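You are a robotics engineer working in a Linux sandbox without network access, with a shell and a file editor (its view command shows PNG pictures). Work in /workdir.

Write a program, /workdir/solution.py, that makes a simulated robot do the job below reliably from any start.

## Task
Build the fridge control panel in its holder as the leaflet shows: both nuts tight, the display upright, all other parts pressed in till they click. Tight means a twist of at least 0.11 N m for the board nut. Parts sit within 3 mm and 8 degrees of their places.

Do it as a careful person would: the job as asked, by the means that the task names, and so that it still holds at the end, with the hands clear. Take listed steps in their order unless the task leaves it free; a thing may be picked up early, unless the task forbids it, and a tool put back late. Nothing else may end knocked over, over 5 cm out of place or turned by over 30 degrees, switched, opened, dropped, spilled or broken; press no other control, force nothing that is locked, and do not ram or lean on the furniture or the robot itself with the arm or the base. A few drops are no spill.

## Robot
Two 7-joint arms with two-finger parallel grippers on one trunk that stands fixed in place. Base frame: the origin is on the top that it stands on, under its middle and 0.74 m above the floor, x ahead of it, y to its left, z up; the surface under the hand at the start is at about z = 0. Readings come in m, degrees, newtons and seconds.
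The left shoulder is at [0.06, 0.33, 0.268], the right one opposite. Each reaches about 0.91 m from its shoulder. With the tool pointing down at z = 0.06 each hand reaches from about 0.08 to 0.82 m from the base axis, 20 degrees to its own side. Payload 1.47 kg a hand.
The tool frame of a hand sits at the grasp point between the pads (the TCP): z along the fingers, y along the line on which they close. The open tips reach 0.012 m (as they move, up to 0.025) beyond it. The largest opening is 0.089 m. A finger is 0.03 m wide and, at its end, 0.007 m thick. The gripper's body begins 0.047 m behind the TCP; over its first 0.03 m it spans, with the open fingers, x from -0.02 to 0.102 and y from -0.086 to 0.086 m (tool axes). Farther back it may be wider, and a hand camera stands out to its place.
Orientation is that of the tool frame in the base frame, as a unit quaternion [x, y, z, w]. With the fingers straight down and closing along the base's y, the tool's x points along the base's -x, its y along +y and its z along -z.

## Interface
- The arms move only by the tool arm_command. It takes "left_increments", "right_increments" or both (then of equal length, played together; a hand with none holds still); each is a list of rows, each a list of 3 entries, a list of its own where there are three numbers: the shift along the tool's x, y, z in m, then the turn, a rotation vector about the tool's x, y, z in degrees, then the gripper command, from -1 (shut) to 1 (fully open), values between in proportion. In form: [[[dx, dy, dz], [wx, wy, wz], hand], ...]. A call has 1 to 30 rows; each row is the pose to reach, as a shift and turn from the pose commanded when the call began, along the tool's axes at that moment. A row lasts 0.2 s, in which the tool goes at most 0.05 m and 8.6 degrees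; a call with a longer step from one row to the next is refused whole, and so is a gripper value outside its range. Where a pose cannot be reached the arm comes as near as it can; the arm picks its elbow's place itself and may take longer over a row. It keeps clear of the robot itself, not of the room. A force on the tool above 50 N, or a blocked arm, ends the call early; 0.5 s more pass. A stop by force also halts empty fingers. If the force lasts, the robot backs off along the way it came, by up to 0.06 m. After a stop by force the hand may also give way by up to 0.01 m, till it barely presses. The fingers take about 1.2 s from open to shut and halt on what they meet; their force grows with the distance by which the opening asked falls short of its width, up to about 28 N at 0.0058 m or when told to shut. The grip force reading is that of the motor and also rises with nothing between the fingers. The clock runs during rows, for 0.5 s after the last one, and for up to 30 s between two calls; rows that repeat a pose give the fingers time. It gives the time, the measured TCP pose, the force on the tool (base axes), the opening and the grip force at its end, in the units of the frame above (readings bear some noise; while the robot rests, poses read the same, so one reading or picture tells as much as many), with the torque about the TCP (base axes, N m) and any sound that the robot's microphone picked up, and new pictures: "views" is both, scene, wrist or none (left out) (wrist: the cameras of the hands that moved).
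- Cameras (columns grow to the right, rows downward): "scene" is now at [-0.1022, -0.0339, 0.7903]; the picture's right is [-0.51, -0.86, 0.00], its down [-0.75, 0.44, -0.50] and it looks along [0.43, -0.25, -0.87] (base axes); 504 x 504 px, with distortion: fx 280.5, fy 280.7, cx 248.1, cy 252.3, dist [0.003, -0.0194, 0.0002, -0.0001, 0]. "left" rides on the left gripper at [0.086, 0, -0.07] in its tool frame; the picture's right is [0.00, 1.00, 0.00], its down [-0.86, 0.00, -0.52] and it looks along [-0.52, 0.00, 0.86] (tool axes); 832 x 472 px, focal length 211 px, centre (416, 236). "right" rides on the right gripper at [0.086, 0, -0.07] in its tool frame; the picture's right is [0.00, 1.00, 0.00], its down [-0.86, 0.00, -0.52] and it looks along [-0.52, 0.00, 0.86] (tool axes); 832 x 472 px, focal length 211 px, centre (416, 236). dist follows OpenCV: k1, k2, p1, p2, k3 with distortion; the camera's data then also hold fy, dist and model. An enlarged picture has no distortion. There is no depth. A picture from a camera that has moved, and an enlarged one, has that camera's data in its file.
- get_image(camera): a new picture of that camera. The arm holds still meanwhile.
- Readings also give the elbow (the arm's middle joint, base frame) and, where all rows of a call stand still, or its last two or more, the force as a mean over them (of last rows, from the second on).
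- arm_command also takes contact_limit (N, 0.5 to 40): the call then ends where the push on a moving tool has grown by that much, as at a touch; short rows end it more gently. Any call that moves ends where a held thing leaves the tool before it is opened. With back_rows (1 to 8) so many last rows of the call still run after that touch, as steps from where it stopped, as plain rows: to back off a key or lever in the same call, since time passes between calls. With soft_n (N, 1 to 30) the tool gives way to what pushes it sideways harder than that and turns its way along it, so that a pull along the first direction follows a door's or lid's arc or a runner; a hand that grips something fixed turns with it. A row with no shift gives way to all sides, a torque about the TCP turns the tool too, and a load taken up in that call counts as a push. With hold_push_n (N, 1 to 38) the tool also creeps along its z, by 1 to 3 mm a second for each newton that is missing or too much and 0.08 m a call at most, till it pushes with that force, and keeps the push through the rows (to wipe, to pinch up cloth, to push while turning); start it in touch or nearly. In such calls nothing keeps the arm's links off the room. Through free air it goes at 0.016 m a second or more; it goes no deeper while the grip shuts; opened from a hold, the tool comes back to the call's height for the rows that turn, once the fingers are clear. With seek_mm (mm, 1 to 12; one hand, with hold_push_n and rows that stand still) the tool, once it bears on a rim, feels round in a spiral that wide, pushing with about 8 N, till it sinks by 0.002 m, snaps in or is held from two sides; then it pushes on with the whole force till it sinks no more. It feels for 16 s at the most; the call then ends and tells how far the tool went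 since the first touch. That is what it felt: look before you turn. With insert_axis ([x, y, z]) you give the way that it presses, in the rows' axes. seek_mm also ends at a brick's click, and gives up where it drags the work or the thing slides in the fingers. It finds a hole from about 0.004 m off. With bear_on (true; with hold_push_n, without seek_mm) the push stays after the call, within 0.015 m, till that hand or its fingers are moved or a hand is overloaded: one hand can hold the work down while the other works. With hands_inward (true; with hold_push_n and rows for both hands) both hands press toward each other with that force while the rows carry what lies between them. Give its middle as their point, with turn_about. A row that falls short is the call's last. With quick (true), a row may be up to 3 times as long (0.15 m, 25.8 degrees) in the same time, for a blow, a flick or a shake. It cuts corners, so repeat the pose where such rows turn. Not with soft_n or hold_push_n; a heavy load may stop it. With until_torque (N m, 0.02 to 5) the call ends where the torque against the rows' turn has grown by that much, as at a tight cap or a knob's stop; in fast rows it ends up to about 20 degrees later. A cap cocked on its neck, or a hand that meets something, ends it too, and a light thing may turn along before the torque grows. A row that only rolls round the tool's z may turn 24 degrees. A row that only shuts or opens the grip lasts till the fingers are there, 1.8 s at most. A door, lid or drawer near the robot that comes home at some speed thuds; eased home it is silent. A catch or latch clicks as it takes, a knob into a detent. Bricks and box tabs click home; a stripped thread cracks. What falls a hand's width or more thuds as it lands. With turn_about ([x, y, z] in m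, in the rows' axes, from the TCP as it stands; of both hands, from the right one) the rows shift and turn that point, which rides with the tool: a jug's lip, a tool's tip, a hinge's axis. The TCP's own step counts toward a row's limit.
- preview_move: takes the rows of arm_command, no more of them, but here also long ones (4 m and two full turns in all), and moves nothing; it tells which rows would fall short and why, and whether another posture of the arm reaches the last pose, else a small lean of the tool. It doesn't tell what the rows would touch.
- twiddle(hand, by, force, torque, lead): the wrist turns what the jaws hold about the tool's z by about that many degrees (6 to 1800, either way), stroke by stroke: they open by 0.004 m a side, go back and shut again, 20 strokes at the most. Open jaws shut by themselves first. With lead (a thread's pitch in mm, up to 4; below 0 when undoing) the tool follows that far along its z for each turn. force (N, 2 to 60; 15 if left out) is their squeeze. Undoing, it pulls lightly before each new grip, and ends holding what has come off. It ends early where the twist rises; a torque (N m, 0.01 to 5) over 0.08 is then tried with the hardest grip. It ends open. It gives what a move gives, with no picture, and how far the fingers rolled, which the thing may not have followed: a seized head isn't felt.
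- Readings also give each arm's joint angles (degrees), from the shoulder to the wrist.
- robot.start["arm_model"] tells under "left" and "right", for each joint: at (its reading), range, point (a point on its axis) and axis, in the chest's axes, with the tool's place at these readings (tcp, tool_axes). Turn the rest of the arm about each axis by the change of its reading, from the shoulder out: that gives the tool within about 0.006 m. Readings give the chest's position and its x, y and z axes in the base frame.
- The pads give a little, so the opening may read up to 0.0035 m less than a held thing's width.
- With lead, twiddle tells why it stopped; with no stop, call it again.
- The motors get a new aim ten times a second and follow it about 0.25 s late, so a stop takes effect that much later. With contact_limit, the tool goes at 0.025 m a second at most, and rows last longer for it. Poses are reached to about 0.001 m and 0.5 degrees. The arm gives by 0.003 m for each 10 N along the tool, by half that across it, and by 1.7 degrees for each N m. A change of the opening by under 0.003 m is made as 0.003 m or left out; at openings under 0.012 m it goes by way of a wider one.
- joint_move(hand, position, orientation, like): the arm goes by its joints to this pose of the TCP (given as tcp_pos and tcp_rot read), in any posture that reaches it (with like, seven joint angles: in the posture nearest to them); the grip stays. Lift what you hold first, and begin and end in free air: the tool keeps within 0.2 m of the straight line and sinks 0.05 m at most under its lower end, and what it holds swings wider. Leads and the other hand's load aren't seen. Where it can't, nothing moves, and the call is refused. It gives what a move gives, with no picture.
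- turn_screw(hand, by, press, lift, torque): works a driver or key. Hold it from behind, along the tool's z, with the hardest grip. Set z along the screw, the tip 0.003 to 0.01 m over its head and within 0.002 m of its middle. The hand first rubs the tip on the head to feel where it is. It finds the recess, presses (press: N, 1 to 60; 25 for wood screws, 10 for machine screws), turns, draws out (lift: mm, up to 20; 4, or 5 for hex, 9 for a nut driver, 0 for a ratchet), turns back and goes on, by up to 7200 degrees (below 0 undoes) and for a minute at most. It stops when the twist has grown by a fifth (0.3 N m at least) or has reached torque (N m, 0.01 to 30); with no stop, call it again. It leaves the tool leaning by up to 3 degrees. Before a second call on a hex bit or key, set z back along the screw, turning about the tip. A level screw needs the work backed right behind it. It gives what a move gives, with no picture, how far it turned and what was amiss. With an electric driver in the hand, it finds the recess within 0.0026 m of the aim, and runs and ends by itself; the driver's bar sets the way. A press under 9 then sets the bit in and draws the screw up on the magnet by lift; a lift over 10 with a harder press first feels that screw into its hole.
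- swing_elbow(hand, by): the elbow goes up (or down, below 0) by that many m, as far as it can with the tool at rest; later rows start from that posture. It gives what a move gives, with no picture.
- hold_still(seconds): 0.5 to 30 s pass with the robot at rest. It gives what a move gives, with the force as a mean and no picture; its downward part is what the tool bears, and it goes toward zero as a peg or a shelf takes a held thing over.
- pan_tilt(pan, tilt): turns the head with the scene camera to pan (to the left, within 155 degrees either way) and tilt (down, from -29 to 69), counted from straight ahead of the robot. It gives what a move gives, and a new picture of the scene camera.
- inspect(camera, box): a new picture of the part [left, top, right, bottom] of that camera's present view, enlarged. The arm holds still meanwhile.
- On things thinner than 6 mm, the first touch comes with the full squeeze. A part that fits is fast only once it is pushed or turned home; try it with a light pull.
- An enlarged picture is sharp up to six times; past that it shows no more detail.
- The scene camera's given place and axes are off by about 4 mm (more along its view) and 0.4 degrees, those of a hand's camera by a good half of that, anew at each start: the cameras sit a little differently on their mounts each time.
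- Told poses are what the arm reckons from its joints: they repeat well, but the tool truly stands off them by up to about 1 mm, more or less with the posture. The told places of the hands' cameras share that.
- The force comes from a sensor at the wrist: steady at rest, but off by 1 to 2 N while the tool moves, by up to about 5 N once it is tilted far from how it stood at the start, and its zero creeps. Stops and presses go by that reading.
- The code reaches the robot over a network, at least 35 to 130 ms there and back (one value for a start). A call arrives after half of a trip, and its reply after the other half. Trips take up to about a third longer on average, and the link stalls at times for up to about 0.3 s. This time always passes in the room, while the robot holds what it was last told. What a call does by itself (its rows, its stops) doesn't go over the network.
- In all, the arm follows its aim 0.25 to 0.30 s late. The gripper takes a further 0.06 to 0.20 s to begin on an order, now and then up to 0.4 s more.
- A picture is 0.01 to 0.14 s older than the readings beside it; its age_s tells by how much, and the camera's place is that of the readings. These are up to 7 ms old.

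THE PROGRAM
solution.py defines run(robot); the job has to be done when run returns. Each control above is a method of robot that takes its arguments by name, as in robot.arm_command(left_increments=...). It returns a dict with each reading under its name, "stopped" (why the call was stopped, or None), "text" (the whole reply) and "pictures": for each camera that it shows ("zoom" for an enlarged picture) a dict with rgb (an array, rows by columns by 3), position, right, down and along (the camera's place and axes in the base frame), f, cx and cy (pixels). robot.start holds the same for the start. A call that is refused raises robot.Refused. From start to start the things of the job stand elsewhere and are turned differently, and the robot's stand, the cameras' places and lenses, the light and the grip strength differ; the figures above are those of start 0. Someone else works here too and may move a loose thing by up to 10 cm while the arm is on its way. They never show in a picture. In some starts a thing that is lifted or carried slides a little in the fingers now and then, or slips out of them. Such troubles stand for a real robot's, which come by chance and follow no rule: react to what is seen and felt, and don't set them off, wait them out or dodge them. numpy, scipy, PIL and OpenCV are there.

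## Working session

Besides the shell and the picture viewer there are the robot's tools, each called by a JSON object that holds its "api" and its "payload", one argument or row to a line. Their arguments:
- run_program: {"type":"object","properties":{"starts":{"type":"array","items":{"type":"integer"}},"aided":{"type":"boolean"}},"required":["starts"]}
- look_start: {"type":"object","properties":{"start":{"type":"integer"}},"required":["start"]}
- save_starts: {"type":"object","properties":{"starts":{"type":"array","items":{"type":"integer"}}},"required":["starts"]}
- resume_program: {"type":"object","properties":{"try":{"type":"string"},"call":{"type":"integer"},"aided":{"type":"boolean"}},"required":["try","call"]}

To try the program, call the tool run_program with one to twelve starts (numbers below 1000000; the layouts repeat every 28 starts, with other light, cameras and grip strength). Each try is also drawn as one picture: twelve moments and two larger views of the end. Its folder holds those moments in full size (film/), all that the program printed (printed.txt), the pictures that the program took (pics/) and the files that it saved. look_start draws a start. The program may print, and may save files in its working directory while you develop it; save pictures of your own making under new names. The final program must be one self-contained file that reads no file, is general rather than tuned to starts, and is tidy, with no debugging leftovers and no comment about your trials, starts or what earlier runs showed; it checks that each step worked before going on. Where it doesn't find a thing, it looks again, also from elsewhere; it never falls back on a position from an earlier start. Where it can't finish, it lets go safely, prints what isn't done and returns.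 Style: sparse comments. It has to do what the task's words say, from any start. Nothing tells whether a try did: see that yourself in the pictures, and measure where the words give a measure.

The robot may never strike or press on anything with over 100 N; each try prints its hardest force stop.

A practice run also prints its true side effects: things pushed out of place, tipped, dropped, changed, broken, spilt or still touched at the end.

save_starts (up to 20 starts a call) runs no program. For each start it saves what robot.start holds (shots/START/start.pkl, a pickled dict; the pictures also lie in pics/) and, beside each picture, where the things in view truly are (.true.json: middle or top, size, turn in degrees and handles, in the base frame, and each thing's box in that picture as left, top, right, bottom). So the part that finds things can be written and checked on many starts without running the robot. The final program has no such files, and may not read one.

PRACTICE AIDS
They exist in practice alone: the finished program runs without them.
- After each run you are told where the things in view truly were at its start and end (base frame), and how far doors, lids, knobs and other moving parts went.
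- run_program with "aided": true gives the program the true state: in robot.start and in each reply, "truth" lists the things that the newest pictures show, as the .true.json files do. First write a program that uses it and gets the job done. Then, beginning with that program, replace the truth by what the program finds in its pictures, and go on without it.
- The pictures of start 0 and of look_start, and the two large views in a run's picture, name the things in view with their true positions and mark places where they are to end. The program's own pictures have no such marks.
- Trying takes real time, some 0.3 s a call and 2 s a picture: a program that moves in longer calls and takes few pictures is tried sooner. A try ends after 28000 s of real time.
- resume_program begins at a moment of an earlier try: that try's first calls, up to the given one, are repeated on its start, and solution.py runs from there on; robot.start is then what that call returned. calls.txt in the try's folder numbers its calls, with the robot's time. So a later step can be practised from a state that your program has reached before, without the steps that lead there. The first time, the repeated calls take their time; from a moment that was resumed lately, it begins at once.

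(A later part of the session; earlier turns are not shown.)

{"api": "run_program", "payload": {
  "starts": [84,98,108,110,91,103,93,97,101,87,92,109],
  "aided": true
}}

```text
start 84: the program ran to its end; ended at 1169 s after 738 calls; force stops 0; side effects: none; picture: runs/030_start84/film.png
truly, at the start (base frame, m): circuit board middle [0.225, -0.229, 0.025], turned -88.0 degrees; board nut middle [0.251, 0.008, 0.006], turned 31.0 degrees; fuse middle [0.403, -0.107, 0.015], turned -92.0 degrees; relay middle [0.498, -0.054, 0.009], turned 173.0 degrees; buzzer middle [0.199, -0.499, 0.009], turned 5.0 degrees; number display middle [0.105, -0.206, 0.009], turned -161.0 degrees; panel cover middle [0.48, -0.265, 0.017], turned -90.0 degrees; orange key cap middle [0.4, -0.173, 0.008], turned 173.0 degrees; blue key cap middle [0.118, -0.267, 0.008], turned 13.0 degrees; green key cap middle [0.414, -0.303, 0.008], turned -34.0 degrees; fuse rest middle [0.404, -0.107, 0.007], turned -92.0 degrees; dishcloth middle [0.391, 0.124, 0.016], its own corners [[0.37, 0.105, 0.001], [0.388, 0.019, 0.009], [0.335, 0.132, 0.035], [0.481, 0.217, 0.001]], 32% lying open; leaflet middle [0.637, -0.286, 0.133], turned -94.0 degrees; panel back plate middle [0.315, -0.265, 0.026], turned -90.0 degrees; board rest middle [0.225, -0.229, 0.006], turned -88.0 degrees; scouring block middle [0.265, 0.246, 0.039], turned 0.0 degrees
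truly, at the end (base frame, m): circuit board middle [0.316, -0.264, 0.039], turned -90.0 degrees; fuse middle [0.316, -0.165, 0.038], turned -90.0 degrees; relay middle [0.316, -0.202, 0.038], turned 180.0 degrees; number display middle [0.316, -0.276, 0.038], turned -90.0 degrees; panel cover middle [0.315, -0.264, 0.035], turned -90.0 degrees; orange key cap middle [0.315, -0.316, 0.054], turned 128.0 degrees; blue key cap middle [0.315, -0.342, 0.054], turned -107.0 degrees; green key cap middle [0.315, -0.368, 0.054], turned -49.0 degrees; mist bottle middle [0.265, 0.317, 0.056], turned -90.0 degrees; scouring block middle [0.265, 0.246, 0.039], turned 0.0 degrees; drip cup middle [0.265, 0.388, 0.022], turned -90.0 degrees; teal cleaning caddy middle [0.425, 0.377, 0.023], turned -90.0 degrees; handle divider middle [0.41, 0.555, 0.069], turned -90.0 degrees; scrubbing brush middle [0.265, 0.53, 0.039], turned -90.0 degrees
The panel is built.

start 98: the program ran to its end; ended at 1683 s after 938 calls; force stops 0; side effects: none; picture: runs/030_start98/film.png
truly, at the start (base frame, m): circuit board middle [0.191, -0.132, 0.025], turned -101.0 degrees; board nut middle [0.083, -0.152, 0.006], turned -117.0 degrees; board nut middle [0.149, -0.226, 0.006], turned 35.0 degrees; fuse middle [0.366, 0.055, 0.015], turned -92.0 degrees; relay middle [0.41, -0.263, 0.009], turned 117.0 degrees; buzzer middle [0.324, -0.389, 0.009], turned 78.0 degrees; number display middle [0.376, -0.417, 0.009], turned -71.0 degrees; panel cover middle [0.48, -0.154, 0.017], turned -86.0 degrees; orange key cap middle [0.19, -0.413, 0.008], turned 109.0 degrees; blue key cap middle [0.093, -0.26, 0.008], turned -104.0 degrees; green key cap middle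 [0.41, -0.199, 0.008], turned 146.0 degrees; leaflet middle [0.636, -0.1, 0.133], turned -91.0 degrees; panel back plate middle [0.315, -0.165, 0.026], turned -90.0 degrees; fuse rest middle [0.367, 0.055, 0.007], turned -92.0 degrees; board rest middle [0.226, -0.169, 0.006], turned -91.0 degrees; dishcloth middle [0.391, 0.224, 0.016], its own corners [[0.37, 0.206, 0.001], [0.388, 0.119, 0.009], [0.335, 0.232, 0.035], [0.481, 0.317, 0.001]], 32% lying open
truly, at the end (base frame, m): circuit board middle [0.317, -0.165, 0.039], turned -90.0 degrees; fuse middle [0.317, -0.068, 0.038], turned -90.0 degrees; relay middle [0.317, -0.103, 0.038], turned -180.0 degrees; buzzer middle [0.317, -0.133, 0.038], turned 78.0 degrees; number display middle [0.317, -0.177, 0.038], turned -90.0 degrees; panel cover middle [0.316, -0.164, 0.035], turned -90.0 degrees; orange key cap middle [0.317, -0.217, 0.054], turned -175.0 degrees; blue key cap middle [0.093, -0.26, 0.008], turned -104.0 degrees; green key cap middle [0.41, -0.199, 0.008], turned 146.0 degrees; scouring block middle [0.265, 0.346, 0.039], turned 0.0 degrees; mist bottle middle [0.265, 0.417, 0.056], turned -90.0 degrees; dishcloth middle [0.391, 0.224, 0.016], its own corners [[0.37, 0.206, 0.001], [0.388, 0.119, 0.009], [0.335, 0.232, 0.035], [0.481, 0.317, 0.001]], 32% lying open; drip cup middle [0.265, 0.488, 0.022], turned -90.0 degrees; teal cleaning caddy middle [0.425, 0.477, 0.023], turned -90.0 degrees
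Stopped, because the blue cap could not be fitted. Not fitted: blue cap, green cap.

start 108: the program ran to its end; ended at 1649 s after 1003 calls; force stops 0; side effects: none; picture: runs/030_start108/film.png
truly, at the start (base frame, m): circuit board middle [0.12, -0.109, 0.015], turned 178.0 degrees; board nut middle [0.305, 0.064, 0.006], turned -24.0 degrees; board nut middle [0.268, -0.387, 0.006], turned 116.0 degrees; fuse middle [0.398, -0.044, 0.015], turned -104.0 degrees; buzzer middle [0.398, -0.209, 0.009], turned -25.0 degrees; number display middle [0.382, -0.428, 0.009], turned -41.0 degrees; panel cover middle [0.475, -0.096, 0.017], turned -93.0 degrees; orange key cap middle [0.196, -0.355, 0.008], turned -126.0 degrees; blue key cap middle [0.128, -0.403, 0.008], turned 9.0 degrees; green key cap middle [0.222, -0.409, 0.008], turned 28.0 degrees; fuse rest middle [0.399, -0.044, 0.007], turned -104.0 degrees; leaflet middle [0.641, -0.146, 0.133], turned -93.0 degrees; panel back plate middle [0.315, -0.165, 0.026], turned -90.0 degrees; board rest middle [0.221, -0.136, 0.006], turned -88.0 degrees; dishcloth middle [0.391, 0.224, 0.016], its own corners [[0.37, 0.205, 0.001], [0.388, 0.119, 0.009], [0.335, 0.232, 0.035], [0.481, 0.317, 0.001]], 32% lying open
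truly, at the end (base frame, m): circuit board middle [0.317, -0.165, 0.039], turned -90.0 degrees; board nut middle [0.316, -0.302, 0.034], turned -59.0 degrees; board nut middle [0.316, -0.026, 0.034], turned -144.0 degrees; fuse middle [0.317, -0.066, 0.038], turned -90.0 degrees; relay middle [0.317, -0.103, 0.038], turned 90.0 degrees; buzzer middle [0.317, -0.133, 0.038], turned -55.0 degrees; number display middle [0.42, -0.434, 0.009], turned -60.0 degrees; panel cover middle [0.475, -0.096, 0.017], turned -93.0 degrees; orange key cap middle [0.196, -0.355, 0.008], turned -126.0 degrees; blue key cap middle [0.128, -0.403, 0.008], turned 9.0 degrees; green key cap middle [0.222, -0.409, 0.008], turned 28.0 degrees; scouring block middle [0.265, 0.346, 0.039], turned 0.0 degrees; mist bottle middle [0.265, 0.417, 0.056], turned -90.0 degrees; dishcloth middle [0.391, 0.224, 0.016], its own corners [[0.37, 0.205, 0.001], [0.388, 0.119, 0.009], [0.335, 0.232, 0.035], [0.481, 0.317, 0.001]], 32% lying open; drip cup middle [0.265, 0.488, 0.022], turned -90.0 degrees; teal cleaning caddy middle [0.425, 0.477, 0.023], turned -90.0 degrees
Stopped, because the display could not be fitted. Not fitted: display, cover, orange cap, blue cap, green cap.

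start 110: the program ran to its end; ended at 1273 s after 836 calls; force stops 0; side effects: none; picture: runs/030_start110/film.png
truly, at the start (base frame, m): circuit board middle [0.168, -0.304, 0.02], turned 85.0 degrees; board nut middle [0.187, -0.014, 0.006], turned -84.0 degrees; board nut middle [0.088, -0.18, 0.006], turned 2.0 degrees; fuse middle [0.478, 0.007, 0.015], turned -81.0 degrees; relay middle [0.388, 0.062, 0.009], turned 13.0 degrees; buzzer middle [0.409, -0.197, 0.009], turned 41.0 degrees; number display middle [0.318, -0.426, 0.009], turned 37.0 degrees; panel cover middle [0.477, -0.209, 0.017], turned -90.0 degrees; orange key cap middle [0.357, -0.373, 0.008], turned 16.0 degrees; blue key cap middle [0.384, -0.311, 0.008], turned -93.0 degrees; green key cap middle [0.393, -0.065, 0.008], turned 156.0 degrees; fuse rest middle [0.479, 0.007, 0.007], turned -81.0 degrees; leaflet middle [0.625, -0.184, 0.133], turned -91.0 degrees; panel back plate middle [0.315, -0.165, 0.026], turned -90.0 degrees; board rest middle [0.213, -0.157, 0.006], turned -92.0 degrees; dishcloth middle [0.391, 0.224, 0.016], its own corners [[0.37, 0.206, 0.001], [0.388, 0.119, 0.009], [0.335, 0.232, 0.035], [0.481, 0.317, 0.001]], 32% lying open
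truly, at the end (base frame, m): circuit board middle [0.316, -0.16, 0.043], turned -90.0 degrees; board nut middle [0.315, -0.297, 0.035], turned -134.0 degrees; board nut middle [0.315, -0.021, 0.042], turned 134.0 degrees; fuse middle [0.316, -0.06, 0.047], turned 90.0 degrees; relay middle [0.388, 0.062, 0.009], turned 13.0 degrees; buzzer middle [0.409, -0.197, 0.009], turned 41.0 degrees; number display middle [0.318, -0.426, 0.009], turned 37.0 degrees; panel cover middle [0.477, -0.209, 0.017], turned -90.0 degrees; orange key cap middle [0.357, -0.373, 0.008], turned 16.0 degrees; blue key cap middle [0.384, -0.311, 0.008], turned -93.0 degrees; green key cap middle [0.393, -0.065, 0.008], turned 156.0 degrees; scouring block middle [0.265, 0.346, 0.039], turned 0.0 degrees; mist bottle middle [0.265, 0.417, 0.056], turned -90.0 degrees; dishcloth middle [0.391, 0.224, 0.016], its own corners [[0.37, 0.206, 0.001], [0.388, 0.119, 0.009], [0.335, 0.232, 0.035], [0.481, 0.317, 0.001]], 32% lying open; drip cup middle [0.265, 0.488, 0.022], turned -90.0 degrees; teal cleaning caddy middle [0.425, 0.477, 0.023], turned -90.0 degrees
Stopped, because the fuse could not be fitted. Not fitted: fuse, buzzer, relay, display, cover, orange cap, blue cap, green cap.

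start 91: the program ran to its end; ended at 1554 s after 959 calls; force stops 0; side effects: none; picture: runs/030_start91/film.png
truly, at the start (base frame, m): circuit board middle [0.159, -0.28, 0.025], turned 86.0 degrees; board nut middle [0.101, -0.182, 0.006], turned -75.0 degrees; board nut middle [0.332, -0.246, 0.006], turned -145.0 degrees; fuse middle [0.387, -0.054, 0.015], turned -87.0 degrees; relay middle [0.439, -0.066, 0.009], turned -47.0 degrees; buzzer middle [0.247, 0.054, 0.009], turned -78.0 degrees; number display middle [0.208, -0.478, 0.009], turned 154.0 degrees; panel cover middle [0.391, -0.26, 0.017], turned -90.0 degrees; orange key cap middle [0.304, -0.44, 0.008], turned 144.0 degrees; blue key cap middle [0.409, -0.466, 0.008], turned -63.0 degrees; green key cap middle [0.273, -0.488, 0.008], turned 43.0 degrees; fuse rest middle [0.388, -0.054, 0.007], turned -87.0 degrees; panel back plate middle [0.265, -0.215, 0.026], turned -90.0 degrees; leaflet middle [0.579, -0.252, 0.133], turned -92.0 degrees; dishcloth middle [0.341, 0.174, 0.016], its own corners [[0.32, 0.155, 0.001], [0.338, 0.069, 0.009], [0.285, 0.182, 0.035], [0.431, 0.267, 0.001]], 32% lying open; board rest middle [0.175, -0.189, 0.006], turned -87.0 degrees
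truly, at the end (base frame, m): circuit board middle [0.267, -0.208, 0.046], turned -90.0 degrees; board nut middle [0.267, -0.346, 0.042], turned -22.0 degrees; board nut middle [0.266, -0.07, 0.042], turned -56.0 degrees; fuse middle [0.179, -0.02, 0.003], turned -60.0 degrees; relay middle [0.439, -0.066, 0.009], turned -47.0 degrees; buzzer middle [0.247, 0.054, 0.009], turned -78.0 degrees; number display middle [0.208, -0.478, 0.009], turned 154.0 degrees; panel cover middle [0.391, -0.26, 0.017], turned -90.0 degrees; orange key cap middle [0.304, -0.44, 0.008], turned 144.0 degrees; blue key cap middle [0.409, -0.466, 0.008], turned -63.0 degrees; green key cap middle [0.273, -0.488, 0.008], turned 43.0 degrees; mist bottle middle [0.215, 0.367, 0.056], turned -90.0 degrees; scouring block middle [0.215, 0.296, 0.039], turned 0.0 degrees; teal cleaning caddy middle [0.375, 0.427, 0.023], turned -90.0 degrees; leaflet middle [0.594, 0.402, 0.133], turned -90.0 degrees; drip cup middle [0.215, 0.438, 0.022], turned -90.0 degrees
Stopped, because the fuse could not be fitted. Not fitted: fuse, buzzer, relay, display, cover, orange cap, blue cap, green cap.

start 103: the program ran to its end; ended at 1231 s after 737 calls; force stops 0; side effects: none; picture: runs/030_start103/film.png
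truly, at the start (base frame, m): circuit board middle [0.23, -0.394, 0.025], turned -89.0 degrees; board nut middle [0.218, -0.076, 0.006], turned -44.0 degrees; board nut middle [0.391, -0.625, 0.006], turned -171.0 degrees; fuse middle [0.41, -0.208, 0.015], turned -105.0 degrees; relay middle [0.193, -0.202, 0.009], turned -32.0 degrees; buzzer middle [0.168, -0.385, 0.009], turned 136.0 degrees; number display middle [0.37, -0.117, 0.009], turned -171.0 degrees; panel cover middle [0.484, -0.396, 0.017], turned -91.0 degrees; orange key cap middle [0.407, -0.436, 0.008], turned -104.0 degrees; blue key cap middle [0.576, -0.522, 0.008], turned 115.0 degrees; green key cap middle [0.073, -0.578, 0.008], turned -98.0 degrees; dishcloth middle [0.391, 0.024, 0.016], its own corners [[0.37, 0.005, 0.001], [0.388, -0.081, 0.009], [0.335, 0.032, 0.035], [0.481, 0.117, 0.001]], 32% lying open; fuse rest middle [0.41, -0.208, 0.007], turned -105.0 degrees; scouring block middle [0.265, 0.146, 0.039], turned 0.0 degrees; leaflet middle [0.635, -0.267, 0.133], turned -90.0 degrees; leaflet middle [0.644, 0.252, 0.133], turned -90.0 degrees
truly, at the end (base frame, m): circuit board middle [0.315, -0.366, 0.039], turned -90.0 degrees; board nut middle [0.316, -0.504, 0.034], turned 179.0 degrees; fuse middle [0.316, -0.268, 0.038], turned -90.0 degrees; number display middle [0.315, -0.378, 0.038], turned -90.0 degrees; panel cover middle [0.316, -0.366, 0.035], turned -90.0 degrees; orange key cap middle [0.315, -0.418, 0.054], turned -104.0 degrees; blue key cap middle [0.315, -0.444, 0.054], turned 130.0 degrees; green key cap middle [0.315, -0.47, 0.054], turned -53.0 degrees; handle divider middle [0.41, 0.455, 0.069], turned -90.0 degrees; mist bottle middle [0.265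, 0.217, 0.056], turned -90.0 degrees; scrubbing brush middle [0.265, 0.43, 0.039], turned -90.0 degrees; drip cup middle [0.265, 0.288, 0.022], turned -90.0 degrees; teal cleaning caddy middle [0.425, 0.277, 0.023], turned -90.0 degrees; scouring block middle [0.265, 0.146, 0.039], turned 0.0 degrees; panel back plate middle [0.316, -0.366, 0.026], turned -90.0 degrees; slotted stand middle [0.41, 0.455, 0.013], turned -90.0 degrees
The panel is built.

start 93: the program ran to its end; ended at 1282 s after 829 calls; force stops 0; side effects: none; picture: runs/030_start93/film.png
truly, at the start (base frame, m): circuit board middle [0.173, -0.644, 0.013], turned -14.0 degrees; board nut middle [0.208, -0.21, 0.006], turned -152.0 degrees; board nut middle [0.159, -0.493, 0.006], turned -127.0 degrees; fuse middle [0.393, -0.202, 0.015], turned -72.0 degrees; relay middle [0.443, -0.131, 0.009], turned -63.0 degrees; buzzer middle [0.23, -0.119, 0.009], turned 97.0 degrees; number display middle [0.159, -0.26, 0.009], turned 79.0 degrees; panel cover middle [0.48, -0.365, 0.017], turned -90.0 degrees; orange key cap middle [0.413, -0.278, 0.008], turned 8.0 degrees; blue key cap middle [0.488, -0.589, 0.008], turned 153.0 degrees; green key cap middle [0.418, -0.564, 0.008], turned -154.0 degrees; dishcloth middle [0.391, 0.024, 0.016], its own corners [[0.37, 0.006, 0.001], [0.388, -0.081, 0.009], [0.335, 0.032, 0.035], [0.481, 0.117, 0.001]], 32% lying open; panel back plate middle [0.315, -0.365, 0.026], turned -90.0 degrees; fuse rest middle [0.393, -0.202, 0.007], turned -72.0 degrees; board rest middle [0.22, -0.365, 0.006], turned -90.0 degrees; scouring block middle [0.265, 0.146, 0.039], turned 0.0 degrees
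truly, at the end (base frame, m): circuit board middle [0.316, -0.365, 0.039], turned -90.0 degrees; board nut middle [0.315, -0.503, 0.034], turned 97.0 degrees; fuse middle [0.316, -0.268, 0.038], turned -90.0 degrees; relay middle [0.316, -0.303, 0.038], turned -90.0 degrees; buzzer middle [0.316, -0.333, 0.038], turned 37.0 degrees; number display middle [0.316, -0.377, 0.038], turned -90.0 degrees; panel cover middle [0.315, -0.365, 0.035], turned -90.0 degrees; orange key cap middle [0.316, -0.417, 0.054], turned -37.0 degrees; blue key cap middle [0.316, -0.443, 0.054], turned 153.0 degrees; green key cap middle [0.316, -0.469, 0.054], turned -154.0 degrees; handle divider middle [0.41, 0.455, 0.069], turned -90.0 degrees; mist bottle middle [0.265, 0.217, 0.056], turned -90.0 degrees; scrubbing brush middle [0.265, 0.43, 0.039], turned -90.0 degrees; drip cup middle [0.265, 0.288, 0.022], turned -90.0 degrees; teal cleaning caddy middle [0.425, 0.277, 0.023], turned -90.0 degrees; scouring block middle [0.265, 0.146, 0.039], turned 0.0 degrees
The panel is built.

start 97: the program ran to its end; ended at 1138 s after 722 calls; force stops 0; side effects: none; picture: runs/030_start97/film.png
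truly, at the start (base frame, m): circuit board middle [0.193, -0.225, 0.02], turned 85.0 degrees; board nut middle [0.115, -0.104, 0.006], turned 53.0 degrees; board nut middle [0.394, -0.359, 0.006], turned 99.0 degrees; fuse middle [0.413, -0.003, 0.015], turned -90.0 degrees; relay middle [0.36, 0.064, 0.009], turned 131.0 degrees; buzzer middle [0.502, 0.03, 0.009], turned 171.0 degrees; number display middle [0.26, 0.119, 0.009], turned 19.0 degrees; panel cover middle [0.474, -0.16, 0.017], turned 91.0 degrees; orange key cap middle [0.413, -0.408, 0.008], turned 175.0 degrees; blue key cap middle [0.329, -0.421, 0.008], turned -28.0 degrees; green key cap middle [0.194, -0.42, 0.008], turned 66.0 degrees; fuse rest middle [0.413, -0.003, 0.007], turned -90.0 degrees; panel back plate middle [0.315, -0.165, 0.026], turned -90.0 degrees; board rest middle [0.231, -0.13, 0.006], turned -88.0 degrees; leaflet middle [0.642, -0.193, 0.133], turned -93.0 degrees; dishcloth middle [0.391, 0.224, 0.016], its own corners [[0.37, 0.206, 0.001], [0.388, 0.119, 0.009], [0.335, 0.232, 0.035], [0.481, 0.317, 0.001]], 32% lying open
truly, at the end (base frame, m): circuit board middle [0.315, -0.164, 0.039], turned -90.0 degrees; board nut middle [0.316, -0.026, 0.034], turned 145.0 degrees; fuse middle [0.316, -0.066, 0.038], turned -90.0 degrees; relay middle [0.315, -0.102, 0.038], turned 90.0 degrees; buzzer middle [0.315, -0.132, 0.038], turned 156.0 degrees; number display middle [0.315, -0.176, 0.038], turned -90.0 degrees; panel cover middle [0.316, -0.164, 0.035], turned -90.0 degrees; orange key cap middle [0.315, -0.216, 0.054], turned 115.0 degrees; blue key cap middle [0.315, -0.242, 0.054], turned 17.0 degrees; green key cap middle [0.315, -0.268, 0.054], turned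 155.0 degrees; scouring block middle [0.265, 0.346, 0.039], turned 0.0 degrees; mist bottle middle [0.265, 0.417, 0.056], turned -90.0 degrees; dishcloth middle [0.391, 0.224, 0.016], its own corners [[0.37, 0.206, 0.001], [0.388, 0.119, 0.009], [0.335, 0.232, 0.035], [0.481, 0.317, 0.001]], 32% lying open; drip cup middle [0.265, 0.488, 0.022], turned -90.0 degrees; teal cleaning caddy middle [0.425, 0.477, 0.023], turned -90.0 degrees
The panel is built.

start 101: the program ran to its end; ended at 2056 s after 1132 calls; force stops 0; side effects: none; picture: runs/030_start101/film.png
truly, at the start (base frame, m): circuit board middle [0.215, -0.117, 0.025], turned -93.0 degrees; board nut middle [0.251, 0.119, 0.006], turned -163.0 degrees; board nut middle [0.205, -0.299, 0.006], turned -80.0 degrees; fuse middle [0.39, 0.044, 0.015], turned -91.0 degrees; relay middle [0.379, -0.072, 0.009], turned 118.0 degrees; buzzer middle [0.155, 0.081, 0.009], turned 110.0 degrees; number display middle [0.096, -0.229, 0.009], turned 66.0 degrees; panel cover middle [0.472, -0.136, 0.017], turned 88.0 degrees; orange key cap middle [0.241, -0.459, 0.008], turned 72.0 degrees; blue key cap middle [0.457, -0.406, 0.008], turned -37.0 degrees; green key cap middle [0.381, -0.473, 0.008], turned 67.0 degrees; fuse rest middle [0.391, 0.044, 0.007], turned -91.0 degrees; leaflet middle [0.631, -0.194, 0.133], turned -89.0 degrees; panel back plate middle [0.315, -0.165, 0.026], turned -90.0 degrees; dishcloth middle [0.391, 0.224, 0.016], its own corners [[0.37, 0.205, 0.001], [0.388, 0.119, 0.009], [0.335, 0.232, 0.035], [0.481, 0.317, 0.001]], 32% lying open; board rest middle [0.215, -0.117, 0.006], turned -93.0 degrees
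truly, at the end (base frame, m): circuit board middle [0.316, -0.164, 0.039], turned -90.0 degrees; fuse middle [0.316, -0.066, 0.038], turned -90.0 degrees; relay middle [0.316, -0.102, 0.038], turned 90.0 degrees; number display middle [0.316, -0.176, 0.038], turned -90.0 degrees; panel cover middle [0.316, -0.164, 0.035], turned -90.0 degrees; orange key cap middle [0.316, -0.216, 0.054], turned 162.0 degrees; blue key cap middle [0.315, -0.242, 0.054], turned 9.0 degrees; green key cap middle [0.435, -0.435, 0.008], turned 23.0 degrees; scouring block middle [0.265, 0.346, 0.039], turned 0.0 degrees; mist bottle middle [0.265, 0.417, 0.056], turned -90.0 degrees; dishcloth middle [0.391, 0.224, 0.016], its own corners [[0.37, 0.205, 0.001], [0.388, 0.119, 0.009], [0.335, 0.232, 0.035], [0.481, 0.317, 0.001]], 32% lying open; drip cup middle [0.265, 0.488, 0.022], turned -90.0 degrees; teal cleaning caddy middle [0.425, 0.477, 0.023], turned -90.0 degrees
Stopped, because the green cap could not be fitted. Not fitted: green cap.

start 87: the program ran to its end; ended at 1624 s after 978 calls; force stops 0; side effects: none; picture: runs/030_start87/film.png
truly, at the start (base frame, m): circuit board middle [0.22, -0.165, 0.025], turned -90.0 degrees; board nut middle [0.169, -0.318, 0.006], turned 63.0 degrees; board nut middle [0.272, -0.478, 0.006], turned 170.0 degrees; fuse middle [0.426, -0.024, 0.015], turned -92.0 degrees; relay middle [0.217, 0.05, 0.009], turned -63.0 degrees; buzzer middle [0.303, 0.063, 0.009], turned -151.0 degrees; number display middle [0.154, -0.162, 0.009], turned -7.0 degrees; panel cover middle [0.448, -0.239, 0.017], turned -92.0 degrees; orange key cap middle [0.158, -0.274, 0.008], turned 90.0 degrees; blue key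 cap middle [0.569, -0.403, 0.008], turned -104.0 degrees; green key cap middle [0.124, -0.119, 0.008], turned -1.0 degrees; panel back plate middle [0.315, -0.165, 0.026], turned -90.0 degrees; board rest middle [0.22, -0.165, 0.006], turned -90.0 degrees; fuse rest middle [0.426, -0.024, 0.007], turned -92.0 degrees; leaflet middle [0.653, -0.157, 0.133], turned -90.0 degrees; dishcloth middle [0.391, 0.224, 0.016], its own corners [[0.37, 0.206, 0.001], [0.388, 0.119, 0.009], [0.335, 0.232, 0.035], [0.481, 0.317, 0.001]], 32% lying open
truly, at the end (base frame, m): circuit board middle [0.315, -0.164, 0.039], turned -90.0 degrees; board nut middle [0.316, -0.302, 0.034], turned 120.0 degrees; board nut middle [0.316, -0.026, 0.034], turned -116.0 degrees; fuse middle [0.315, -0.066, 0.038], turned -90.0 degrees; relay middle [0.315, -0.102, 0.038], turned -90.0 degrees; buzzer middle [0.315, -0.132, 0.038], turned 180.0 degrees; number display middle [0.179, -0.075, 0.009], turned -60.0 degrees; panel cover middle [0.448, -0.239, 0.017], turned -92.0 degrees; orange key cap middle [0.158, -0.274, 0.008], turned 90.0 degrees; blue key cap middle [0.569, -0.403, 0.008], turned -104.0 degrees; green key cap middle [0.124, -0.119, 0.008], turned -1.0 degrees; scouring block middle [0.265, 0.346, 0.039], turned 0.0 degrees; mist bottle middle [0.265, 0.417, 0.056], turned -90.0 degrees; dishcloth middle [0.391, 0.224, 0.016], its own corners [[0.37, 0.206, 0.001], [0.388, 0.119, 0.009], [0.335, 0.232, 0.035], [0.481, 0.317, 0.001]], 32% lying open; drip cup middle [0.265, 0.488, 0.022], turned -90.0 degrees; teal cleaning caddy middle [0.425, 0.477, 0.023], turned -90.0 degrees
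Stopped, because the display could not be fitted. Not fitted: display, cover, orange cap, blue cap, green cap.

start 92: the program ran to its end; ended at 1376 s after 891 calls; force stops 0; side effects: none; picture: runs/030_start92/film.png
truly, at the start (base frame, m): circuit board middle [0.222, -0.26, 0.025], turned -90.0 degrees; board nut middle [0.058, -0.13, 0.006], turned 177.0 degrees; board nut middle [0.396, -0.378, 0.006], turned 5.0 degrees; fuse middle [0.374, -0.051, 0.015], turned -61.0 degrees; relay middle [0.151, -0.087, 0.009], turned 11.0 degrees; buzzer middle [0.205, -0.069, 0.009], turned 5.0 degrees; number display middle [0.196, -0.525, 0.009], turned 91.0 degrees; panel cover middle [0.453, -0.332, 0.017], turned -91.0 degrees; blue key cap middle [0.371, -0.303, 0.008], turned 172.0 degrees; green key cap middle [0.206, -0.462, 0.008], turned 82.0 degrees; fuse rest middle [0.375, -0.051, 0.007], turned -61.0 degrees; dishcloth middle [0.391, 0.124, 0.016], its own corners [[0.37, 0.105, 0.001], [0.388, 0.019, 0.009], [0.335, 0.132, 0.035], [0.481, 0.217, 0.001]], 32% lying open; panel back plate middle [0.315, -0.265, 0.026], turned -90.0 degrees; leaflet middle [0.64, -0.233, 0.133], turned -94.0 degrees; board rest middle [0.222, -0.26, 0.006], turned -90.0 degrees; scouring block middle [0.265, 0.246, 0.039], turned 0.0 degrees
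truly, at the end (base frame, m): circuit board middle [0.317, -0.266, 0.039], turned -90.0 degrees; board nut middle [0.316, -0.127, 0.034], turned 90.0 degrees; fuse middle [0.317, -0.167, 0.038], turned -90.0 degrees; number display middle [0.317, -0.278, 0.038], turned -90.0 degrees; panel cover middle [0.316, -0.265, 0.035], turned -90.0 degrees; orange key cap middle [0.317, -0.318, 0.054], turned -154.0 degrees; blue key cap middle [0.317, -0.344, 0.054], turned 142.0 degrees; green key cap middle [0.317, -0.37, 0.054], turned 98.0 degrees; mist bottle middle [0.265, 0.317, 0.056], turned -90.0 degrees; scouring block middle [0.265, 0.246, 0.039], turned 0.0 degrees; drip cup middle [0.265, 0.388, 0.022], turned -90.0 degrees; teal cleaning caddy middle [0.425, 0.377, 0.023], turned -90.0 degrees; handle divider middle [0.41, 0.555, 0.069], turned -90.0 degrees; scrubbing brush middle [0.265, 0.53, 0.039], turned -90.0 degrees
The panel is built.

start 109: the program ran to its end; ended at 1164 s after 753 calls; force stops 0; side effects: none; picture: runs/030_start109/film.png
truly, at the start (base frame, m): circuit board middle [0.195, -0.309, 0.022], turned -106.0 degrees; board nut middle [0.333, -0.14, 0.006], turned 1.0 degrees; board nut middle [0.355, -0.573, 0.006], turned -110.0 degrees; fuse middle [0.39, -0.172, 0.015], turned -72.0 degrees; relay middle [0.475, -0.124, 0.009], turned -150.0 degrees; buzzer middle [0.206, -0.525, 0.009], turned -167.0 degrees; number display middle [0.289, -0.039, 0.009], turned -138.0 degrees; panel cover middle [0.477, -0.386, 0.017], turned -94.0 degrees; orange key cap middle [0.226, -0.561, 0.008], turned -168.0 degrees; blue key cap middle [0.198, -0.612, 0.008], turned -112.0 degrees; green key cap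 middle [0.149, -0.56, 0.008], turned -17.0 degrees; dishcloth middle [0.391, 0.024, 0.016], its own corners [[0.37, 0.005, 0.001], [0.388, -0.081, 0.009], [0.335, 0.032, 0.035], [0.481, 0.117, 0.001]], 32% lying open; fuse rest middle [0.39, -0.172, 0.007], turned -72.0 degrees; scouring block middle [0.265, 0.146, 0.039], turned 0.0 degrees; leaflet middle [0.631, -0.32, 0.133], turned -91.0 degrees; leaflet middle [0.644, 0.252, 0.133], turned -90.0 degrees
truly, at the end (base frame, m): circuit board middle [0.316, -0.365, 0.039], turned -90.0 degrees; board nut middle [0.315, -0.502, 0.034], turned -3.0 degrees; fuse middle [0.315, -0.267, 0.038], turned -90.0 degrees; relay middle [0.316, -0.303, 0.038], turned -180.0 degrees; number display middle [0.316, -0.377, 0.038], turned -90.0 degrees; panel cover middle [0.316, -0.364, 0.035], turned -90.0 degrees; orange key cap middle [0.316, -0.417, 0.054], turned -137.0 degrees; blue key cap middle [0.316, -0.443, 0.054], turned -81.0 degrees; green key cap middle [0.316, -0.469, 0.054], turned 13.0 degrees; handle divider middle [0.41, 0.455, 0.069], turned -90.0 degrees; mist bottle middle [0.265, 0.217, 0.056], turned -90.0 degrees; scrubbing brush middle [0.265, 0.43, 0.039], turned -90.0 degrees; drip cup middle [0.265, 0.288, 0.022], turned -90.0 degrees; teal cleaning caddy middle [0.425, 0.277, 0.023], turned -90.0 degrees; scouring block middle [0.265, 0.146, 0.039], turned 0.0 degrees; panel back plate middle [0.316, -0.364, 0.026], turned -90.0 degrees
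The panel is built.
```

```bash
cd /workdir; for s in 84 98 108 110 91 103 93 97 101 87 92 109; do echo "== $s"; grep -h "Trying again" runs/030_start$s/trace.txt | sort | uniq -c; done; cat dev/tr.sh
```

```text
== 84
      1 Trying again: the right hand does not get to its place.
== 98
      1 Trying again: the blue cap is nowhere to be seen.
      9 Trying again: the blue cap is out of reach.
      4 Trying again: the fingers do not get round the blue cap.
== 108
     14 Trying again: the display is hard to get at.
      1 Trying again: the nut is not in the fingers.
      1 Trying again: the nut is not where it was seen.
== 110
      1 Trying again: the fuse does not click.
      1 Trying again: the fuse is not in the fingers.
     12 Trying again: the fuse sits askew.
== 91
      1 Trying again: the board is not in the fingers.
      1 Trying again: the board is not where it was seen.
      1 Trying again: the fuse does not click.
      1 Trying again: the fuse does not go into its place.
      7 Trying again: the fuse sits askew.
      5 Trying again: the place of the fuse is not in sight.
      1 Trying again: the right hand has met something.
== 103
== 93
== 97
== 101
      1 Trying again: the buzzer is not where it was seen.
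     13 Trying again: the green cap is hard to get at.
      1 Trying again: the green cap is not in the fingers.
== 87
     13 Trying again: the display is hard to get at.
      1 Trying again: the fingers do not get round the display.
== 92
      2 Trying again: the display does not go into its place.
      1 Trying again: the right hand has met something.
== 109
      1 Trying again: the relay does not go into its place.
#!/bin/bash
# tr.sh run from to [width]
awk -v a=$2 -v b=$3 '$1>=a && $1<=b' /workdir/runs/$1/trace.txt | grep -v "fit aim\|stroke\|fell_home False\|near z\|measure_hold\|put_down $" | sed -E 's/ TRUE err/ e/; s/ tilt0.0//; s/ +/ /g; s/ m0.60//; s/ t[0-9]+ / /; s/([0-9])\.[0-9]*([] ])/\1\2/g; s/ s0 / /; s/RAISE [a-z_]+ [A-Za-z]+ the/R/; s/is not where it was seen/gone/; s/ q\[.*//; s/ F\[.*//; s/ z\[.*//; s/ yaw-?[0-9]+//; s/\[ /[/g; s/ n[0-9]+ d\[[^]]*\]//' | cut -c1-${4:-100} | tr '\n' ';' | fold -w 4000; echo
```

```bash
cd /workdir && for s in 108 87 101 98; do echo "=== $s"; n=$(grep -n "hard to get at\|do not get round the blue\|green cap is not in" runs/030_start$s/trace.txt | head -1 | cut -d: -f1); sed -n "$((n-14)),$((n+12))p" runs/030_start$s/trace.txt | cut -c1-190; done
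```

```text
=== 108
 555 t907 touch 1.9
 558 t912 HEARD snap
 559 t913 push True ((12, 20, 28, 37),)
 561 t914   refine relay s0.74 n106 d[ 0.1 -0.3  0. ] tilt0.0  TRUE err[-0.  -0.3  0. ] yaw0.2 tilt0 z[0.029, 0.047]
 567 t924   best sight display s0.81 m0.93 n196 d[0.6 0.1 0. ] tilt0.0  TRUE err[-0.2 -1.1  0. ] yaw0.1 tilt0 z[0.0, 0.018]
 572 t930 sink -0.3 of 18 F[ 0.7 -0.5  1.3]
 574 t934 take == display right g0,0,13 o24.0 lean25 q[ 14.  -4.  -7. 151. 127. -24. -85.]
 580 t944 sink 16.4 of 26 F[ 0.6 -0.6  2. ]
 582 t947 put_down 
 585 t952   best sight display s0.89 m0.97 n196 d[-0.1 -0.1  0. ] tilt0.0  TRUE err[-0.1 -1.1  0. ] yaw-0.4 tilt0 z[0.0, 0.018]
 587 t956 sink 0.3 of 18 F[ 0.7 -1.   1.6]
 589 t960 take == display right g0,0,13 o24.0 lean25 q[  4.  10.   3. 135. 134. -34. -74.]
 593 t967 sink 16.6 of 26 F[ 1.  -0.7  1.5]
 595 t971 put_down 
 595 t971 RAISE fit Trouble the display is hard to get at
Trying again: the display is hard to get at.
 598 t975   best sight display s0.89 m0.97 n196 d[ 0.4 -0.3  0. ] tilt0.0  TRUE err[ 0.4 -1.3  0. ] yaw-0.1 tilt0 z[0.0, 0.018]
 603 t982 sink -0.2 of 18 F[ 0.4 -0.8  1.4]
 605 t986 take == display right g0,0,13 o24.0 lean25 q[  5.  10.   2. 135. 135. -34. -75.]
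 611 t995 sink 16.5 of 26 F[ 0.4 -0.9  1.7]
 613 t999 put_down 
 616 t1003   best sight display s0.89 m0.98 n196 d[0.4 0.3 0. ] tilt0.0  TRUE err[ 0.4 -1.7  0. ] yaw0.1 tilt0 z[0.0, 0.018]
 620 t1009 sink 0.1 of 18 F[ 0.6 -0.8  1.4]
 622 t1013 take == display right g0,0,13 o24.0 lean25 q[  5.  10.   2. 135. 134. -34. -74.]
 628 t1022 sink 16.0 of 26 F[ 0.5 -0.9  1.7]
 630 t1025 put_down 
 630 t1025 RAISE fit Trouble the display is hard to get at
=== 87
 588 t958   best sight display s0.95 m1.00 n196 d[ 2.2 -2.   0. ] tilt0.0  TRUE err[0.2 0.  0. ] yaw-0.6 tilt0 z[0.0, 0.018]
 592 t965 sink 2.7 of 18 F[-0.8  0.3  0.8]
 592 t965 RAISE take Trouble the fingers do not get round the display
Trying again: the fingers do not get round the display.
 596 t974   best sight display s0.99 m1.00 n212 d[ 0.4 -0.4  0. ] tilt0.0  TRUE err[ 0.5 -0.4  0. ] yaw-0.5 tilt0 z[0.0, 0.018]
 598 t978 sink 0.2 of 18 F[-0.7 -0.5 -0.1]
 600 t982 take == display right g0,90,13 o48.0 lean0 q[ 34. -28.  34. 164.  23.  42.  18.]
 604 t990 sink 16.2 of 26 F[-0.4 -0.4  0.3]
 606 t993 put_down 
 609 t997   best sight display s0.99 m1.00 n212 d[ 0.7 -0.6  0. ] tilt0.0  TRUE err[ 0.7 -0.6  0. ] yaw-0.1 tilt0 z[0.0, 0.018]
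 611 t1001 sink 0.2 of 18 F[-0.6  0.1 -0.4]
 613 t1005 take == display right g0,90,13 o48.0 lean0 q[ 34. -28.  34. 164.  22.  42.  18.]
 617 t1013 sink 15.5 of 26 F[-0.6 -0.2  0.3]
 619 t1017 put_down 
 619 t1017 RAISE fit Trouble the display is hard to get at
Trying again: the display is hard to get at.
 622 t1021   best sight display s0.99 m1.00 n212 d[ 0.4 -0.   0. ] tilt0.0  TRUE err[ 0.4 -1.   0. ] yaw-0.0 tilt0 z[0.0, 0.018]
 624 t1025 sink 0.1 of 18 F[-0.5 -0.2 -0.4]
 626 t1029 take == display right g0,90,13 o48.0 lean0 q[ 35. -28.  34. 164.  23.  42.  18.]
 630 t1036 sink 16.8 of 26 F[-0.8  0.   0.1]
 632 t1040 put_down 
 635 t1044   best sight display s0.99 m1.00 n212 d[ 1.2 -0.   0. ] tilt0.0  TRUE err[ 0.2 -0.   0. ] yaw-0.1 tilt0 z[0.0, 0.018]
 640 t1051 sink -0.9 of 18 F[-0.6 -0.3 -0.7]
 642 t1055 take == display right g0,90,13 o48.0 lean0 q[ 35. -28.  33. 164.  22.  42.  18.]
 646 t1062 sink 16.1 of 26 F[-0.8  0.2  0.2]
 648 t1066 put_down 
 648 t1066 RAISE fit Trouble the display is hard to get at
=== 101
 724 t1225 sink 4.4 of 11 F[-0.1 -0.4  0.5]
 725 t1227 HEARD snap
 726 t1228 push True ((9, 16),)
 729 t1231   refine blue cap s0.66 n68 d[-0.1  0.   0. ] tilt0.0  TRUE err[ 0.3 -1.6  0. ] yaw0.0 tilt0 z[0.046, 0.062]
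 735 t1242   best sight green cap s0.86 m0.60 n68 d[1.2 0.5 0. ] tilt0.0  TRUE err[0.2 0.5 0. ] yaw0.0 tilt0 z[0.0, 0.016]
 737 t1248 sink 0.4 of 18 F[ 0.2 -0.7  0.3]
 739 t1252 take == green cap right g0,0,13 o14.9 lean20 q[  7.  13. -12. 127. 154. -42. 105.]
 743 t1260 sink 15.7 of 26 F[ 0.3 -0.4  1. ]
 745 t1264 put_down 
 748 t1271   best sight green cap s0.87 m0.60 n68 d[ 0.6 -0.5  0. ] tilt0.0  TRUE err[-0.4  0.5  0. ] yaw0.0 tilt0 z[0.0, 0.016]
 750 t1276 sink 0.0 of 18 F[-0.1 -1.1  0.7]
 752 t1280 take == green cap right g0,0,13 o14.3 lean20 q[  9.  11.  -9. 127. 152. -35.  83.]
 756 t1288 sink 16.6 of 26 F[ 0.4 -0.6  0.8]
 758 t1292 put_down 
 758 t1292 RAISE fit Trouble the green cap is hard to get at
Trying again: the green cap is hard to get at.
 761 t1300   best sight green cap s0.88 m0.60 n68 d[0.2 0.8 0. ] tilt0.0  TRUE err[ 0.2 -0.2  0. ] yaw0.0 tilt0 z[0.0, 0.016]
 764 t1306 sink 0.0 of 18 F[0.3 0.  0.5]
 766 t1311 take == green cap right g0,0,13 o14.9 lean20 q[  8.  11.  -7. 127. 151. -35.  84.]
 770 t1319 sink 16.3 of 26 F[ 0.2 -0.1  0.5]
 772 t1323 put_down 
 775 t1330   best sight green cap s0.87 m0.60 n68 d[0.7 0.2 0. ] tilt0.0  TRUE err[0.7 0.2 0. ] yaw0.0 tilt0 z[0.0, 0.016]
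 778 t1336 sink -0.2 of 18 F[ 0.4 -0.6  0.6]
 780 t1340 take == green cap right g0,0,13 o14.9 lean20 q[ 10.  11. -10. 127. 152. -35.  84.]
 786 t1350 sink 15.9 of 26 F[ 0.3 -0.9  0.3]
 788 t1354 put_down 
 788 t1354 RAISE fit Trouble the green cap is hard to get at
=== 98
 640 t1029   best sight orange cap s0.97 m0.60 n68 d[1.8 2.3 0. ] tilt0.0  TRUE err[0.8 1.3 0. ] yaw0.0 tilt0 z[0.0, 0.016]
 642 t1034 sink -0.6 of 18 F[-0.3 -0.1  0. ]
 644 t1037 take == orange cap right g0,0,13 o14.7 lean0 q[-46. -29.  27. 165.  19.  43. -81.]
 647 t1040   fit measure_hold orange cap s0.77 n31 d[0.9 0.  0. ] r[-0. -0. -0.]  TRUE err[-0.1  1.4  0.6] yaw0.0 tilt0 z[0.07, 0.086]
 647 t1040   fit aim cover s0.89 n103 d[ 0.1 -0.3  0. ] r[ 0.  0. -0.]  TRUE err[-0.6  0.7  0. ] yaw-0.1 tilt0 z[0.018, 0.052]
 647 t1040   fit aim pin/plate s0.80 n24 d[0.3 1.2 0. ] r[0. 0. 0.] 
 650 t1042   fit measure_hold orange cap s0.92 n31 d[-0.1  0.   0. ] r[-0. -0. -0.]  TRUE err[0.2 1.2 0.5] yaw0.0 tilt0 z[0.056, 0.072]
 650 t1042   fit aim cover s0.90 n86 d[ 0.3 -0.   0. ] r[ 0.   0.  -0.1]  TRUE err[-0.6  0.4  0. ] yaw-0.1 tilt0 z[0.018, 0.052]
 654 t1047 sink 3.6 of 11 F[-0.1  0.4  0.5]
 655 t1049 HEARD snap
 656 t1050 push True ((9, 16),)
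 659 t1053   refine orange cap s0.74 n68 d[ 1.4 -0.4  0. ] tilt0.0  TRUE err[-0.3  1.   0. ] yaw0.0 tilt0 z[0.046, 0.062]
 665 t1068   best sight blue cap s0.92 m0.60 n68 d[ 1. -2.  0.] tilt0.0  TRUE err[ 0.4 -2.   0. ] yaw0.0 tilt0 z[0.0, 0.016]
 667 t1073 sink 8.9 of 18 F[0.  3.1 0.3]
 667 t1073 RAISE take Trouble the fingers do not get round the blue cap
Trying again: the fingers do not get round the blue cap.
 672 t1098 RAISE fit Trouble the blue cap is out of reach
Trying again: the blue cap is out of reach.
 672 t1098 fell_home False
 676 t1110 examine 0.09 1s blue cap [  91.7 -259.3    0. ] TRUE err[-1.3  0.7  0. ] yaw0.0 tilt0 z[0.0, 0.016]
 676 t1110 search blue cap [  91.7 -259.3    0. ] TRUE err[-1.3  0.7  0. ] yaw0.0 tilt0 z[0.0, 0.016]
 682 t1129   best sight blue cap s0.93 m0.60 n68 d[ 1.7 -2.2  0. ] tilt0.0  TRUE err[ 0.4 -1.5  0. ] yaw0.0 tilt0 z[0.0, 0.016]
 684 t1135 sink 7.8 of 18 F[0.  3.  1.2]
 684 t1135 RAISE take Trouble the fingers do not get round the blue cap
Trying again: the fingers do not get round the blue cap.
 688 t1139 examine 0.04 2s blue cap [  93.1 -262.3    0. ] TRUE err[ 0.1 -2.3  0. ] yaw0.0 tilt0 z[0.0, 0.016]
 692 t1163 RAISE fit Trouble the blue cap is out of reach
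```

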